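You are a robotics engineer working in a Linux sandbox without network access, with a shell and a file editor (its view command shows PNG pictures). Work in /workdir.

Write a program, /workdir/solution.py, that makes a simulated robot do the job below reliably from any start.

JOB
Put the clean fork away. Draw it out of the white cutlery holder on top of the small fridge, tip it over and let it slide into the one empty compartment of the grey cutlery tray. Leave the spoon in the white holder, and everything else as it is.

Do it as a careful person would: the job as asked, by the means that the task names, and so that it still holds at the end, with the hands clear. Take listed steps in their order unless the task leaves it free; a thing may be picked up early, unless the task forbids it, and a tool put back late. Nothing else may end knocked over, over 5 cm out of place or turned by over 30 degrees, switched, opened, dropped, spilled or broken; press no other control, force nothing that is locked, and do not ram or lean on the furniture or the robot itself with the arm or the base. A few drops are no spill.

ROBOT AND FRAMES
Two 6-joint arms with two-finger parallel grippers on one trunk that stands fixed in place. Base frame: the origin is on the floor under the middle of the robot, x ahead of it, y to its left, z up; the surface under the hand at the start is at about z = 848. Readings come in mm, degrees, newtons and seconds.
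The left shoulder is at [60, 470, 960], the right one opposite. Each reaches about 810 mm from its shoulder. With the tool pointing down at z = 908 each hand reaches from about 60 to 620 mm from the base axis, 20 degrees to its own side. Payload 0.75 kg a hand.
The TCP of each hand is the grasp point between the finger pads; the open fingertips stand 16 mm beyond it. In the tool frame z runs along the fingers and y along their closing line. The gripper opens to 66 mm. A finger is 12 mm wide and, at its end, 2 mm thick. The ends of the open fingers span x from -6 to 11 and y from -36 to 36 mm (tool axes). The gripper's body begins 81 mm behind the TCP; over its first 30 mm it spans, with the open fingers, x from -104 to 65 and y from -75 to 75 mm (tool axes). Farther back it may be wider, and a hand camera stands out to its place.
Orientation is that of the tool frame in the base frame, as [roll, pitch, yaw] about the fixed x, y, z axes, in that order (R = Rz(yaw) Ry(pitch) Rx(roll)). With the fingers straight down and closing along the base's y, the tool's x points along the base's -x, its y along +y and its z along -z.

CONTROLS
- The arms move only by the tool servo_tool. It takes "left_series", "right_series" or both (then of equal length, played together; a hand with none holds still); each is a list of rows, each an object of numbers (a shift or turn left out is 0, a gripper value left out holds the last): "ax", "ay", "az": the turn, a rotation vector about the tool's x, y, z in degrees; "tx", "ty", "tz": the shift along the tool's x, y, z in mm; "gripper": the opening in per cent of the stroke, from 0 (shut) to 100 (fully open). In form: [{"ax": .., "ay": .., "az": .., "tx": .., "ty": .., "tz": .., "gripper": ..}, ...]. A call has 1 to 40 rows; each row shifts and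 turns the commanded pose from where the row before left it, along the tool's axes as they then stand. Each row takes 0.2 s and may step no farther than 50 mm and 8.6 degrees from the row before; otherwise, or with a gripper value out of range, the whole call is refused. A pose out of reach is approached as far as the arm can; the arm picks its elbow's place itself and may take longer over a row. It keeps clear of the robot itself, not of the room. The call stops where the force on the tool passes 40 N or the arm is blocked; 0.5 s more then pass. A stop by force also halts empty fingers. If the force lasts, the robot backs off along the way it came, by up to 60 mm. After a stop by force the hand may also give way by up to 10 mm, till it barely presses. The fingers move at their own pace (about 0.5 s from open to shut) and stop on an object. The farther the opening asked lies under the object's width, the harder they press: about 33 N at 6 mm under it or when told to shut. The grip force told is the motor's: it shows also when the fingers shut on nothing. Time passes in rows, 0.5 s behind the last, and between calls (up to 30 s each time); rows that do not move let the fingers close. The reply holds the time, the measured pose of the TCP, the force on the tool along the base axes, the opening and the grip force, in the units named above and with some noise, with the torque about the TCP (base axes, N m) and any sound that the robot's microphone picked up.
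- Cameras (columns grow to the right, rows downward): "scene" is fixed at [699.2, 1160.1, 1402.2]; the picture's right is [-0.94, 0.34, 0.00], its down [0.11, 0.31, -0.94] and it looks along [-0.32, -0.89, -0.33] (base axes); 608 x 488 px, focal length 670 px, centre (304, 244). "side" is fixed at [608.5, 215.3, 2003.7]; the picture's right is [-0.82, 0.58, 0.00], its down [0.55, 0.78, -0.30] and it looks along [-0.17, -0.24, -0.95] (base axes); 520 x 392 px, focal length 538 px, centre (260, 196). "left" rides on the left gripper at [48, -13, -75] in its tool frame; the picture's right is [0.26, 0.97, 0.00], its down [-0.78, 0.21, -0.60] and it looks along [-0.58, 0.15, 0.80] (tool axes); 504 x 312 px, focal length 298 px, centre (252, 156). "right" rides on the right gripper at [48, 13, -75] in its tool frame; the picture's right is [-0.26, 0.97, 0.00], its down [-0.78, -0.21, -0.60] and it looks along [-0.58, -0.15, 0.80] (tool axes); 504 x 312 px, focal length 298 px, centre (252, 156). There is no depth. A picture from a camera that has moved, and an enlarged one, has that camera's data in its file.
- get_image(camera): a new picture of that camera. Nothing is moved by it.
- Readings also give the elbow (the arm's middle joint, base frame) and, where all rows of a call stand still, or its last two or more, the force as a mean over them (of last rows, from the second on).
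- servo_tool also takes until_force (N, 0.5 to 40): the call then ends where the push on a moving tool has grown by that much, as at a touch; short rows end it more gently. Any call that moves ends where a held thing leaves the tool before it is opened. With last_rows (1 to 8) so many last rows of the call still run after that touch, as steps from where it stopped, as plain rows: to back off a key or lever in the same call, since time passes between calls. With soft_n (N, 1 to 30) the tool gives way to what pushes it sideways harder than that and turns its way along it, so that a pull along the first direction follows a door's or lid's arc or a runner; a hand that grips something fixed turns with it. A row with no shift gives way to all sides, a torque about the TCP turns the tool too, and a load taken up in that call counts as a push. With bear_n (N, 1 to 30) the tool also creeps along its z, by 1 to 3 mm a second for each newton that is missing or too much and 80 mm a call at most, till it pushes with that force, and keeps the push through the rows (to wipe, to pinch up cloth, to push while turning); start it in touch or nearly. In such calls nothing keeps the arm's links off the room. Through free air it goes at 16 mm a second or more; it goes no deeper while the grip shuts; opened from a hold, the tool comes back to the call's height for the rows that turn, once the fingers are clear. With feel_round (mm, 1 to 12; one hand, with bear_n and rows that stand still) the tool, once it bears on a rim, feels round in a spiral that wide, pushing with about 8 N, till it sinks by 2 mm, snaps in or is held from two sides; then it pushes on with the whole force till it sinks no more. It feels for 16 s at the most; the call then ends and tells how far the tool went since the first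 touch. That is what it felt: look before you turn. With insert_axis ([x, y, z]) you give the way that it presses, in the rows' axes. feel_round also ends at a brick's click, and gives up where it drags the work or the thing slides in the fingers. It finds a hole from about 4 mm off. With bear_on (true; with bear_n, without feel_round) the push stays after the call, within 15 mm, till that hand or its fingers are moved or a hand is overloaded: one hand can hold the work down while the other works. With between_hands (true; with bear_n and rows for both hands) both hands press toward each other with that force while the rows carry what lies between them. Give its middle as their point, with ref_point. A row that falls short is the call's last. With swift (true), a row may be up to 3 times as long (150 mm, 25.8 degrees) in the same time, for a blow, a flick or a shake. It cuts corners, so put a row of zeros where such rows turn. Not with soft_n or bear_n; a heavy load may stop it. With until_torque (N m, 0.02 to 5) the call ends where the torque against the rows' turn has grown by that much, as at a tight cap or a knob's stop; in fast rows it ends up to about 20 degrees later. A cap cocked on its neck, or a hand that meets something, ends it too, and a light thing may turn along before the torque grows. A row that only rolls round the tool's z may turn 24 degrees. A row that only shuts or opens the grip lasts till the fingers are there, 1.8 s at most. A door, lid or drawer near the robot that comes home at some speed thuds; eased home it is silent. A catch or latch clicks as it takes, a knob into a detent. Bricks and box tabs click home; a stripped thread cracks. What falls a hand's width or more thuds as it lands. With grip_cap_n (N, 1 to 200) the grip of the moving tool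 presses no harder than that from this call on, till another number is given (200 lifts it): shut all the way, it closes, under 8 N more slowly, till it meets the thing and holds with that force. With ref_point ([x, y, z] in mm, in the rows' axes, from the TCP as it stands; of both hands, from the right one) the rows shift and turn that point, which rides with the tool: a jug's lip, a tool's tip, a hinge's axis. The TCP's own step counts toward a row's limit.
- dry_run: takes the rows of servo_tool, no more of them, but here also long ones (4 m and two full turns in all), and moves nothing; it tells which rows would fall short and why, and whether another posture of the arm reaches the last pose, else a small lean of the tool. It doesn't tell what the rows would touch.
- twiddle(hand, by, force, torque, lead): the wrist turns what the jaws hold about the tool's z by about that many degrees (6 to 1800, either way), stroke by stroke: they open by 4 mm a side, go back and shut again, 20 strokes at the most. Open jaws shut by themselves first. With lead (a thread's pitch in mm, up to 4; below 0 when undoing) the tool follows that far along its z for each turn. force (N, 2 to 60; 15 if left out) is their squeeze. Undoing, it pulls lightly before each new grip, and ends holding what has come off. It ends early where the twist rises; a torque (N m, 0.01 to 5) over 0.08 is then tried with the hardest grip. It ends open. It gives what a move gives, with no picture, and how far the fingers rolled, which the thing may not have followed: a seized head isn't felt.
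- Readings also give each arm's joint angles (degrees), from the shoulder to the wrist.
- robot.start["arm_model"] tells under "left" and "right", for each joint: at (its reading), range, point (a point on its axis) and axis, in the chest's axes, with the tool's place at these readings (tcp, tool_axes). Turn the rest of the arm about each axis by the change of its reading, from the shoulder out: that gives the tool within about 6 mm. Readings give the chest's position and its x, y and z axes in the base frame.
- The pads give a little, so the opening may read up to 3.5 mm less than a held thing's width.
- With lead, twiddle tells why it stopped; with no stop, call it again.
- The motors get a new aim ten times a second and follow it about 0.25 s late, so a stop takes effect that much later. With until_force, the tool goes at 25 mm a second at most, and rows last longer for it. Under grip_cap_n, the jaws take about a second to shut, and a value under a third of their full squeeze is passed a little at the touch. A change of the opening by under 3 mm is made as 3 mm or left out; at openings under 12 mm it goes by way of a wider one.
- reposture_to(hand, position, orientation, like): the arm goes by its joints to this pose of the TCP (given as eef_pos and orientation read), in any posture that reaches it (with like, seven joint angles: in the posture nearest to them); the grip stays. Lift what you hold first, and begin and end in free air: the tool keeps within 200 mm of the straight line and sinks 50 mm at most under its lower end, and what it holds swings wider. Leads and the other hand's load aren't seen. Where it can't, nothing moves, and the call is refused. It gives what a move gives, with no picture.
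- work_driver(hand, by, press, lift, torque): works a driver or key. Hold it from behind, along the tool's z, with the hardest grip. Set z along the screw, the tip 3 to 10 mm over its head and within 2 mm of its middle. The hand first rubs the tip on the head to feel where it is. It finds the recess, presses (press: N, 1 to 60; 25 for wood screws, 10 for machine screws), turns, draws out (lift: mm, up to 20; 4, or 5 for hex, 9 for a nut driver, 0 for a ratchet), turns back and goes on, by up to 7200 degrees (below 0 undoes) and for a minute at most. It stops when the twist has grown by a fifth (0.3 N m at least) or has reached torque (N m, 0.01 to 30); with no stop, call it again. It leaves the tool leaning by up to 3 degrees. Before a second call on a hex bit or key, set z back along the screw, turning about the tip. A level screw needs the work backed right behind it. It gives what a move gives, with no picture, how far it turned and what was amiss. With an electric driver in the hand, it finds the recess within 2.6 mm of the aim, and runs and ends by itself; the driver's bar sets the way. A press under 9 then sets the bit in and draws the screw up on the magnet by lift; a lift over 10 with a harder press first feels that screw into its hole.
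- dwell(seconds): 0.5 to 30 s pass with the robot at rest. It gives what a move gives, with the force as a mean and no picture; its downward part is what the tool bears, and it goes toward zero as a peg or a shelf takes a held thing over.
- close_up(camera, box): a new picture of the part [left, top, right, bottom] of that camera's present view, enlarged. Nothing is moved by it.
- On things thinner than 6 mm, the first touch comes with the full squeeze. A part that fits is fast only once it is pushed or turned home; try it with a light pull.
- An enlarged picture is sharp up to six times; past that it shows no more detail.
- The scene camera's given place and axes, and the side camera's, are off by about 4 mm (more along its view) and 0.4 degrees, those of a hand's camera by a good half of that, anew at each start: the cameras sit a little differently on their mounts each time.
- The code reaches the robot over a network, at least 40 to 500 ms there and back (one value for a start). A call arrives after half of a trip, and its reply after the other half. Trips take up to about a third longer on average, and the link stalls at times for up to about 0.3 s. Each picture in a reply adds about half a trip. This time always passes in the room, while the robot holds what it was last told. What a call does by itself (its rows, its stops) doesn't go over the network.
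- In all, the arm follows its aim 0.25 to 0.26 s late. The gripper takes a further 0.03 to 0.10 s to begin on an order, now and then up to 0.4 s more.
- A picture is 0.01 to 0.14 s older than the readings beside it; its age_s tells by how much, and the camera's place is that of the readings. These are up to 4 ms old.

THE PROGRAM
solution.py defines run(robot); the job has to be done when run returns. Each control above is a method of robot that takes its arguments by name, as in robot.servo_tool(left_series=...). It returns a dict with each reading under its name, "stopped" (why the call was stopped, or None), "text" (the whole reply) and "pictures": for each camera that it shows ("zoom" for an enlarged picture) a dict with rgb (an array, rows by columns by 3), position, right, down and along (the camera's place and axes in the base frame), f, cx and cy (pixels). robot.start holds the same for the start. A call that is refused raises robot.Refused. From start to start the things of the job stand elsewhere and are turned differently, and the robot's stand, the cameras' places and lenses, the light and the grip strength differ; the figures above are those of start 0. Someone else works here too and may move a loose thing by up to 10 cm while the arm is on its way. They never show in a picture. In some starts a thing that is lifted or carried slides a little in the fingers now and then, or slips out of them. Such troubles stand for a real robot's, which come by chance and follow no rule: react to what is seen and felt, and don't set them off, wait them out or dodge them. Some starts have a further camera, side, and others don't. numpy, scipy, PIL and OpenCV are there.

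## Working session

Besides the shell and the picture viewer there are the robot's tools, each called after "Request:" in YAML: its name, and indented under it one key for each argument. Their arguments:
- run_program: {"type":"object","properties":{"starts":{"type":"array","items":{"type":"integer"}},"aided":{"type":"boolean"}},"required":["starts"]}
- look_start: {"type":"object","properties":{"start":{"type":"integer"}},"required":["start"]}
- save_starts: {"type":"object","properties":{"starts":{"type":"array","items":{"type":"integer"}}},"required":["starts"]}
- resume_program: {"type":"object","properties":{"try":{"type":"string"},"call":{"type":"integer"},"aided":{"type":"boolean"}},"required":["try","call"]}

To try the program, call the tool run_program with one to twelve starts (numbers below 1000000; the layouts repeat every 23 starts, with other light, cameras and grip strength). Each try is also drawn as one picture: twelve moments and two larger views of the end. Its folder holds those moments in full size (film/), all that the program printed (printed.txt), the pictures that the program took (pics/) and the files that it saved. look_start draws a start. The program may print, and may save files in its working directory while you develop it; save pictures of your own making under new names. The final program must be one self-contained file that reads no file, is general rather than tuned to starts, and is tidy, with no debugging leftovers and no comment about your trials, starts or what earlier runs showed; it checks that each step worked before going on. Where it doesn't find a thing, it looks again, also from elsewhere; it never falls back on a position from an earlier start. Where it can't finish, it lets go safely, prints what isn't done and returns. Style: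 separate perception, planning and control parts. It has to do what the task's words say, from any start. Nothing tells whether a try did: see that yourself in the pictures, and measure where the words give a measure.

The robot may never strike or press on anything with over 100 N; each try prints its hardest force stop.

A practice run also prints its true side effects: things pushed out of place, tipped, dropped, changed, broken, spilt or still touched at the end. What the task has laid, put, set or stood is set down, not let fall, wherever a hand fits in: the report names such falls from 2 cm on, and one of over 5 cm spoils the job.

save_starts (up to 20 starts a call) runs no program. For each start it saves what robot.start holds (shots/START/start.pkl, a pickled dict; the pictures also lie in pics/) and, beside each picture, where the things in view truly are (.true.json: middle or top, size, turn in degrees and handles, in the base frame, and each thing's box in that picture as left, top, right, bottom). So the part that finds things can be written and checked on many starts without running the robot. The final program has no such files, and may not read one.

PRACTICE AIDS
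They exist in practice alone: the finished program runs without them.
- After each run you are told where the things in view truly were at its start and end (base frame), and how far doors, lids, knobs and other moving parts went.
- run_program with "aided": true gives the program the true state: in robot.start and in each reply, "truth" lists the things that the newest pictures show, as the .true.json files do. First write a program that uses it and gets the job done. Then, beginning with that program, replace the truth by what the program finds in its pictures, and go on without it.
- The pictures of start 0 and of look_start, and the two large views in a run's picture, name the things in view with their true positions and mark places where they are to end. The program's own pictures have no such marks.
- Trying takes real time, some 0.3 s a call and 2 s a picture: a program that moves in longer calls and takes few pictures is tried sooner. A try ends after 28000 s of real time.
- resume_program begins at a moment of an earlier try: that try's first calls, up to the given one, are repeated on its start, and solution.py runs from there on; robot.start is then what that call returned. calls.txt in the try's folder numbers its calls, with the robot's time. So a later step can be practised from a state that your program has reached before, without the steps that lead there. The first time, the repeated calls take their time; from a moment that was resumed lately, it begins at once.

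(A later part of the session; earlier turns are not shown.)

View /workdir/v/final_zoom0.png

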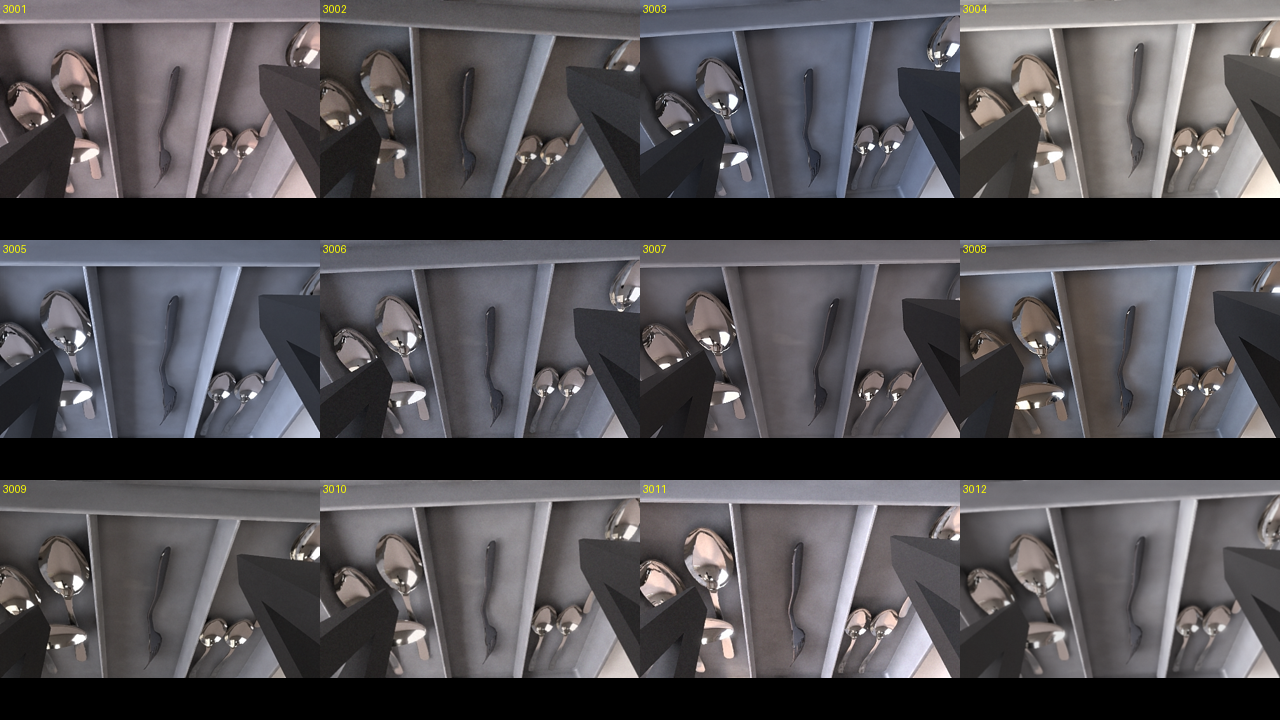

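View /workdir/v/final_zoom1.png

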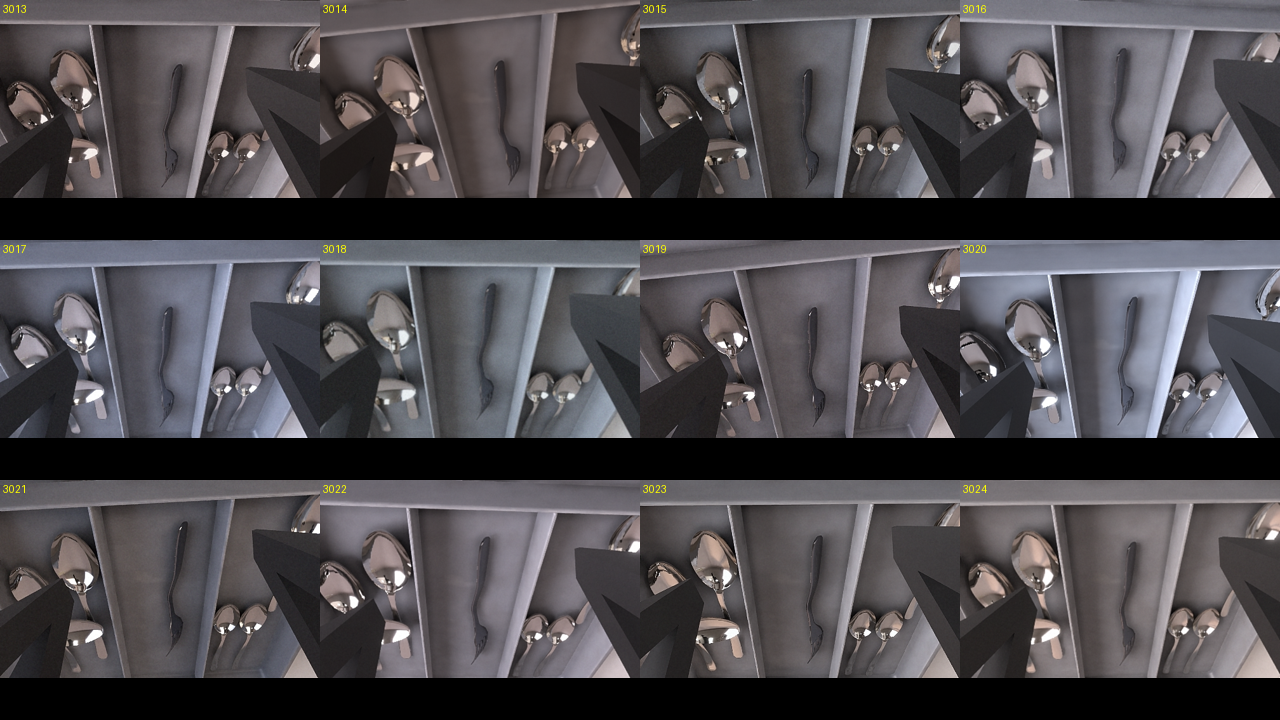

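```bash
cd /workdir && sed -n 420,725p solution.py; grep -n "open(\|pickle\|truth\|json\|savez\|imwrite" solution.py
```

```text
    return Shape(parts)


HOLDER, TRAY, FORK = holder_shape(), tray_shape(), fork_shape()
TINES = FORK.where(lambda points: points[:, 0] > 36)
STEM = FORK.where(lambda points: points[:, 0] < 52)


def finger_hulls(tool, opening):
    """Corner points of convex pieces that cover the fingers."""
    levels = (20, -3, 10, 0, 3), (-23, -16, 18, 3, 18), (-43, -20, 26, 4, 28), (-64, -10, 24, 0, 29)
    return [place(tool, [[x, side * (opening / 2 + y), z] for z, x0, x1, y0, y1 in piece
                         for x in (x0, x1) for y in (y0, y1)])
            for side in (-1, 1) for piece in zip(levels, levels[1:])]


# --------------------------------------------------------------------------------------------------------------
# Perception: finding the things
# --------------------------------------------------------------------------------------------------------------

def best(beliefs):
    return max(beliefs, key=lambda belief: belief.gain)


def as_seen_from(view, belief):
    """The arm's readings err the more, the farther the camera is from where it last saw the thing."""
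    moved = 1 if belief.seen_from is None else min(
        1, distance(view.camera, belief.seen_from) / 400 + angle(view.camera, belief.seen_from) / 60)
    return belief.widened(0.8 + 2.6 * moved, 2 + 7 * moved, place(view.camera, [0, 0, -60]))


def track(view, shape, belief):
    return fit([view], shape, as_seen_from(view, belief), 5000)


def track_loose(view, shape, belief, margin=1.25):
    """Like track, for a thing that may have been moved along the top: a place that fits clearly better wins."""
    here = track(view, shape, belief)
    elsewhere = fit([view], shape, as_seen_from(view, belief).widened((0, 0, 10), (55, 55, 0)), 12000)
    return elsewhere if elsewhere.gain * elsewhere.match > margin * here.gain * here.match else here


def search(view, shape, spot):
    """A thing that stands on the top, somewhere round a spot."""
    beliefs = [Belief(pose(np.eye(3), spot), [1, 1, yaw, reach, reach, 2]) for yaw, reach in ((6, 70), (20, 110))]
    return best(fit([view], shape, as_seen_from(view, belief), 16000) for belief in beliefs)


def standing_forks(cells, foot_x, head_y):
    """How a fork may stand in the holder's frame: its head on the front or back rim, either face in front."""
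    for cell, lean, flip in product(cells, (1, -1), (1, -1)):
        foot, head = np.array([-foot_x * lean, 20 * cell, 18]), np.array([29 * lean, head_y * cell, HOLDER_RIM])
        rotation = axes(head - foot, flip * EX) @ axes(fork_point(44) - fork_point(-FORK_HALF), UP).T
        yield Belief(pose(rotation, head - rotation @ fork_point(44)), np.full(6, 0.5)), head


def find_tines(views, cells):
    """The fork's foot slides to the wall opposite its head, unless it catches somewhere else in the cell."""
    def look(foot_x, head_y, degrees, mm):
        return best(fit(views, TINES, belief.widened(degrees, mm, head), blurs=(9, 5, 2.5, 1.5))
                    for belief, head in standing_forks(cells, foot_x, head_y))

    settled = look(25, 26, (5, 1.2, 10), (1.5, 6, 2.5))
    if settled.gain > 0.2:
        return settled
    other = best(look(12, head_y, (6, 5, 15), (3, 5, 3)) for head_y in (12, 28))
    return other if other.gain > settled.gain + 0.03 else settled


def find_in_hand(view, tool, held):
    """The fork in the tool's frame, from the end of the handle that stands out of the shut fingers."""
    return fit([view.relative_to(tool)], STEM, Belief(held, np.ones(6)).widened((4, 8, 4), (6, 2, 4), np.zeros(3)))


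def find_lying(view, surface, reach, yaws):
    """A fork that lies on a surface, with its middle round the origin and its tines one of the given ways."""
    frames = (surface @ pose(turn(yaw * UP) @ turn(roll * EX), 7 * UP) for yaw in yaws for roll in (0, 130, 180, 230))
    return best(fit([view], FORK, Belief(frame, [3, 3, 12, reach, reach, 3])) for frame in frames)


def bare_floor(view, floor):
    """Mask of the pixels that show the floor of a compartment, given the pose of its middle."""
    bottom, mouth = (view.cover(place(floor, ring(*COMPARTMENT_HALF - 2, 5, z)[0])) for z in (0, 32))
    return cv2.erode(view.free * bottom * mouth, np.ones((7, 7)))


def clutter(view, floor):
    """How much stands out from the plain floor of a compartment, and the share of it that is in view."""
    x, y = np.meshgrid(*(np.arange(-half, half, 1.5) for half in COMPARTMENT_HALF - (22, 12)), indexing="ij")
    points = place(floor, np.dstack([x, y, 0 * x]))
    pixels = view.project(points).astype(np.float32)
    bare = cv2.remap(bare_floor(view, floor), pixels, None, cv2.INTER_NEAREST)
    colour = cv2.remap(np.log(cv2.GaussianBlur(view.rgb, (0, 0), 1) + 20), pixels, None, cv2.INTER_LINEAR)
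    marks = np.abs(colour - median_filter(colour, (31, 1, 1), mode="nearest")).max(2)
    return np.percentile(marks * bare, 98.5), view.shows(points.reshape(-1, 3))


# --------------------------------------------------------------------------------------------------------------
# Planning
# --------------------------------------------------------------------------------------------------------------

STROKE = 66
TOP = 850                       # height of the fridge's top
TINE_GRIP, HANDLE_GRIP = 66, -45  # where along the fork the hands take it
HANDLE_SLANT = 26               # degrees by which the tines point away from the right hand
SIDE_ON = axes((0.36, -0.92, -0.15), -EX)
MEETING = pose(axes((0.15, -1, -0.05), -EX), (480, 0, 1195))
PARKING = {"left": pose(axes(-UP, EY), (320, 400, 1140)), "right": pose(axes(-UP, EY), (280, -300, 1140))}


def facing_down(pitch, yaw):
    """Fingers down, raised forward by pitch and turned to the left by yaw."""
    return turn(yaw * UP) @ turn(-pitch * EY) @ axes(-UP, EY)


def viewpoint(hand, target, rotation, reach, row=-0.19):
    """Tool pose from which the hand's camera sees the target between the open fingers."""
    return pose(rotation, np.asarray(target, float) - rotation @ place(hand.camera, reach * unit([0, row, 1])))


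def easiest(hand, poses):
    """The first of the poses, unless a later one strains the arm clearly less."""
    return poses[np.argmin([hand.arm.strain(option) + rank for rank, option in enumerate(poses)])]


def tine_grasp(hand, holder, standing):
    """The left hand comes from its own side to shut on the faces of the tines.

    It stands the fork a little more upright, so that neither end presses on the holder,
    and its fingertips stop short of the spoon's cell.
    """
    piece = holder @ standing @ fork_piece(TINE_GRIP)
    closing, lean = -piece[:3, 2] * np.sign(piece[0, 2]), np.sign(standing[0, 0])
    rise = np.tan(np.arcsin(closing[2]) - np.radians(4) * lean)
    short = np.clip(22 - abs(place(standing, fork_point(TINE_GRIP))[1]), 0, 14)
    return easiest(hand, [stepped(pose(axes((ahead, -0.95, -0.3), (-1, 0, rise)), piece[:3, 3] - 4.5 * lean * EX),
                                  [0, 0, -short]) for ahead in np.arange(0.08, 0.55, 0.08)])


def pinched(tool, fork, station):
    """Pose of the fork in the tool's frame once the pads have shut on its faces."""
    piece = inverse(tool) @ fork @ fork_piece(station)
    face = EY * np.sign(piece[1, 2])
    along = piece[:3, 0] * [1, 0, 1]
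    return fork_pose(piece[:3, 3] * [1, 0, 1], along, face) @ inverse(fork_piece(station))


def drawing_path(hand, grasp, held, cell):
    """The handle's end rises up the middle of the cell, while the hand turns to an easy pose."""
    end = place(held, fork_point(-FORK_HALF))
    options = [axes((ahead, -0.93, -0.18), (-1, 0, rise)) for rise in (-0.17, -0.45) for ahead in (0.25, 0.4)]
    clear = easiest(hand, [pose(rotation, cell + (-8, 0, HOLDER_RIM + 80) - rotation @ end) for rotation in options])
    rotation = grasp[:3, :3] @ turn(0.25 * turn_between(grasp, clear))
    return pose(rotation, 0.4 * place(grasp, end) + 0.6 * (cell + 125 * UP) - rotation @ end), clear


def handle_grasp(fork):
    """The right hand comes from the side opposite the left one, to shut on the faces of the handle."""
    piece = fork @ fork_piece(HANDLE_GRIP)
    closing = -piece[:3, 2] * np.sign(piece[0, 2])
    square = axes(np.cross(closing, piece[:3, 0]), closing)
    return stepped(pose(square @ turn(-HANDLE_SLANT * EY), piece[:3, 3]), [-1, 0, -4])


def laying_pose(hand, held, tray, middle):
    """The fork lies along the compartment, tines down on its floor, with the fingertips just over that."""
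    along = tray[:3, :3] @ turn(5 * EY) @ EX
    options = []
    for roll, short in product((12, 18, 24), (-4, 6, 16)):
        rotation = axes(along, turn(roll * along) @ tray[:3, 1]) @ axes(held[:3, 0], EY).T
        tool = pose(rotation, place(tray, middle + (-short, 0.5 * roll, 0)) - rotation @ held[:3, 3])
        tips = place(inverse(tray) @ tool, [[x, y, 18] for x in (-6, 11) for y in (-3, 3)])
        options.append(shifted(tool, (TRAY_FLOOR + 2 - tips[:, 2].min()) * tray[:3, 2]))
    return easiest(hand, options)


# --------------------------------------------------------------------------------------------------------------
# Control: one hand
# --------------------------------------------------------------------------------------------------------------

class Setback(Exception):
    """A step did not work out."""


class Hand:
    """Moves one gripper and keeps track of the pose last commanded to it."""

    def __init__(self, robot, side, readings):
        self.robot, self.side, self.readings = robot, side, readings
        self.arm = Arm(robot.start, side)
        self.aim = self.pose
        self.held = None            # pose of the fork in the tool's frame, while this hand has it
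        picture = robot.start["pictures"][side]
        self.camera = inverse(self.pose) @ camera_pose(picture)

    def read(self, name):
        return self.readings[f"{self.side}_{name}"]

    @property
    def pose(self):
        return pose(Rotation.from_euler("xyz", self.read("orientation"), degrees=True).as_matrix(),
                    self.read("eef_pos"))

    @property
    def joints(self):
        return np.array(self.read("joint angles"))[self.arm.used]

    def play(self, path, opening=None, **options):
        """Send the aim through a list of poses."""
        rows = []
        for before, after in zip([self.aim] + path, path):
            values = np.r_[before[:3, :3].T @ (after[:3, 3] - before[:3, 3]), turn_between(before, after)]
            rows.append(dict(zip(("tx", "ty", "tz", "ax", "ay", "az"), values.tolist())))
            if opening is not None:
                rows[-1]["gripper"] = 100 * min(1, opening / STROKE)
        for first in range(0, len(rows), 40):
            reply = self.robot.servo_tool(**{f"{self.side}_series": rows[first:first + 40]}, **options)
            self.readings.update(reply)
            self.aim = path[min(first + 40, len(path)) - 1]
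            if "left the tool" in (reply["stopped"] or ""):
                self.held = None
            if reply["stopped"] or any("out of reach" in key for key in reply) \
                    or distance(self.aim, self.pose) > 45 or angle(self.aim, self.pose) > 8:
                self.aim = self.pose
                raise Setback(reply["stopped"] or f"the {self.side} arm fell short")

    def glide(self, *goals, step=20, **options):
        """Straight lines through the given poses."""
        path, joints = [self.aim], self.joints
        for goal in goals:
            joints = self.arm.joints_for(goal, joints)
            if joints is None:
                raise Setback(f"out of the {self.side} arm's reach")
            start = path[-1]
            count = int(max(distance(start, goal) / step, angle(start, goal) / 5)) + 1
            for share in np.arange(1, count + 1) / count:
                path.append(pose(start[:3, :3] @ turn(share * turn_between(start, goal)),
                                 start[:3, 3] + share * (goal[:3, 3] - start[:3, 3])))
        self.play(path[1:], **options)

    def swing(self, goal, step=35, **options):
        """A long move through free air, with all joints turning evenly."""
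        first, last = self.arm.joints_for(self.aim, self.joints), self.arm.joints_for(goal, self.arm.rest)
        if first is None or last is None:
            raise Setback(f"out of the {self.side} arm's reach")
        for count in range(1, 200):
            path = [self.arm.forward(joints)[0] for joints in np.linspace(first, last, count + 1)]
            if all(distance(a, b) < step and angle(a, b) < step / 5 for a, b in zip(path, path[1:])):
                break
        self.play(path[1:], **options)

    def leading(self, goal):
        """The aim for a goal, if it keeps its present lead over the soft arm."""
        here = self.pose
        return pose(goal[:3, :3] @ here[:3, :3].T @ self.aim[:3, :3], goal[:3, 3] + self.aim[:3, 3] - here[:3, 3])

    def nudge(self, goal, **options):
        self.glide(self.leading(goal), **options)

    def settle(self, goal, tolerance, tries=4):
        """Work off what friction and sag leave between the tool and its goal."""
        for _ in range(tries):
            if distance(self.pose, goal) < tolerance:
                break
            self.nudge(goal)

    def reach(self, goal, tolerance, step=14):
        self.nudge(goal, step=step)
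        self.settle(goal, tolerance)

    def grip(self, opening):
        self.play([self.aim] * 2, opening)

    def let_go(self):
        self.held = None
        self.grip(max(20, self.read("opening")))

    def rise(self):
        self.glide(shifted(stepped(self.aim, [0, 0, -60]), 70 * UP))

    def retire(self):
        """Back the empty fingers out the way they came, and wait aside."""
        self.let_go()
        if self.pose[0, 3] > 380:
            self.glide(shifted(stepped(self.pose, [0, 0, -90]), 20 * UP))
        self.swing(PARKING[self.side], opening=STROKE)

    def look(self):
        picture = self.robot.get_image(camera=self.side)["pictures"][self.side]
        return View(picture, finger_hulls(self.pose, self.read("opening")))

    def look_closely(self, view, points):
        """An enlarged picture of the part of the present view that holds the points."""
        pixels, size = view.project(points), view.grey.shape[::-1]
        low = np.clip(pixels.min(0), 0, np.subtract(size, 40))
        high = np.clip(pixels.max(0), low + 40, size)
        box = np.r_[low, high].astype(int).tolist()
        picture = self.robot.close_up(camera=self.side, box=box)["pictures"]["zoom"]
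        return View(picture, finger_hulls(self.pose, self.read("opening")))


# --------------------------------------------------------------------------------------------------------------
# Control: the job
# --------------------------------------------------------------------------------------------------------------

RETRIES = 4
```

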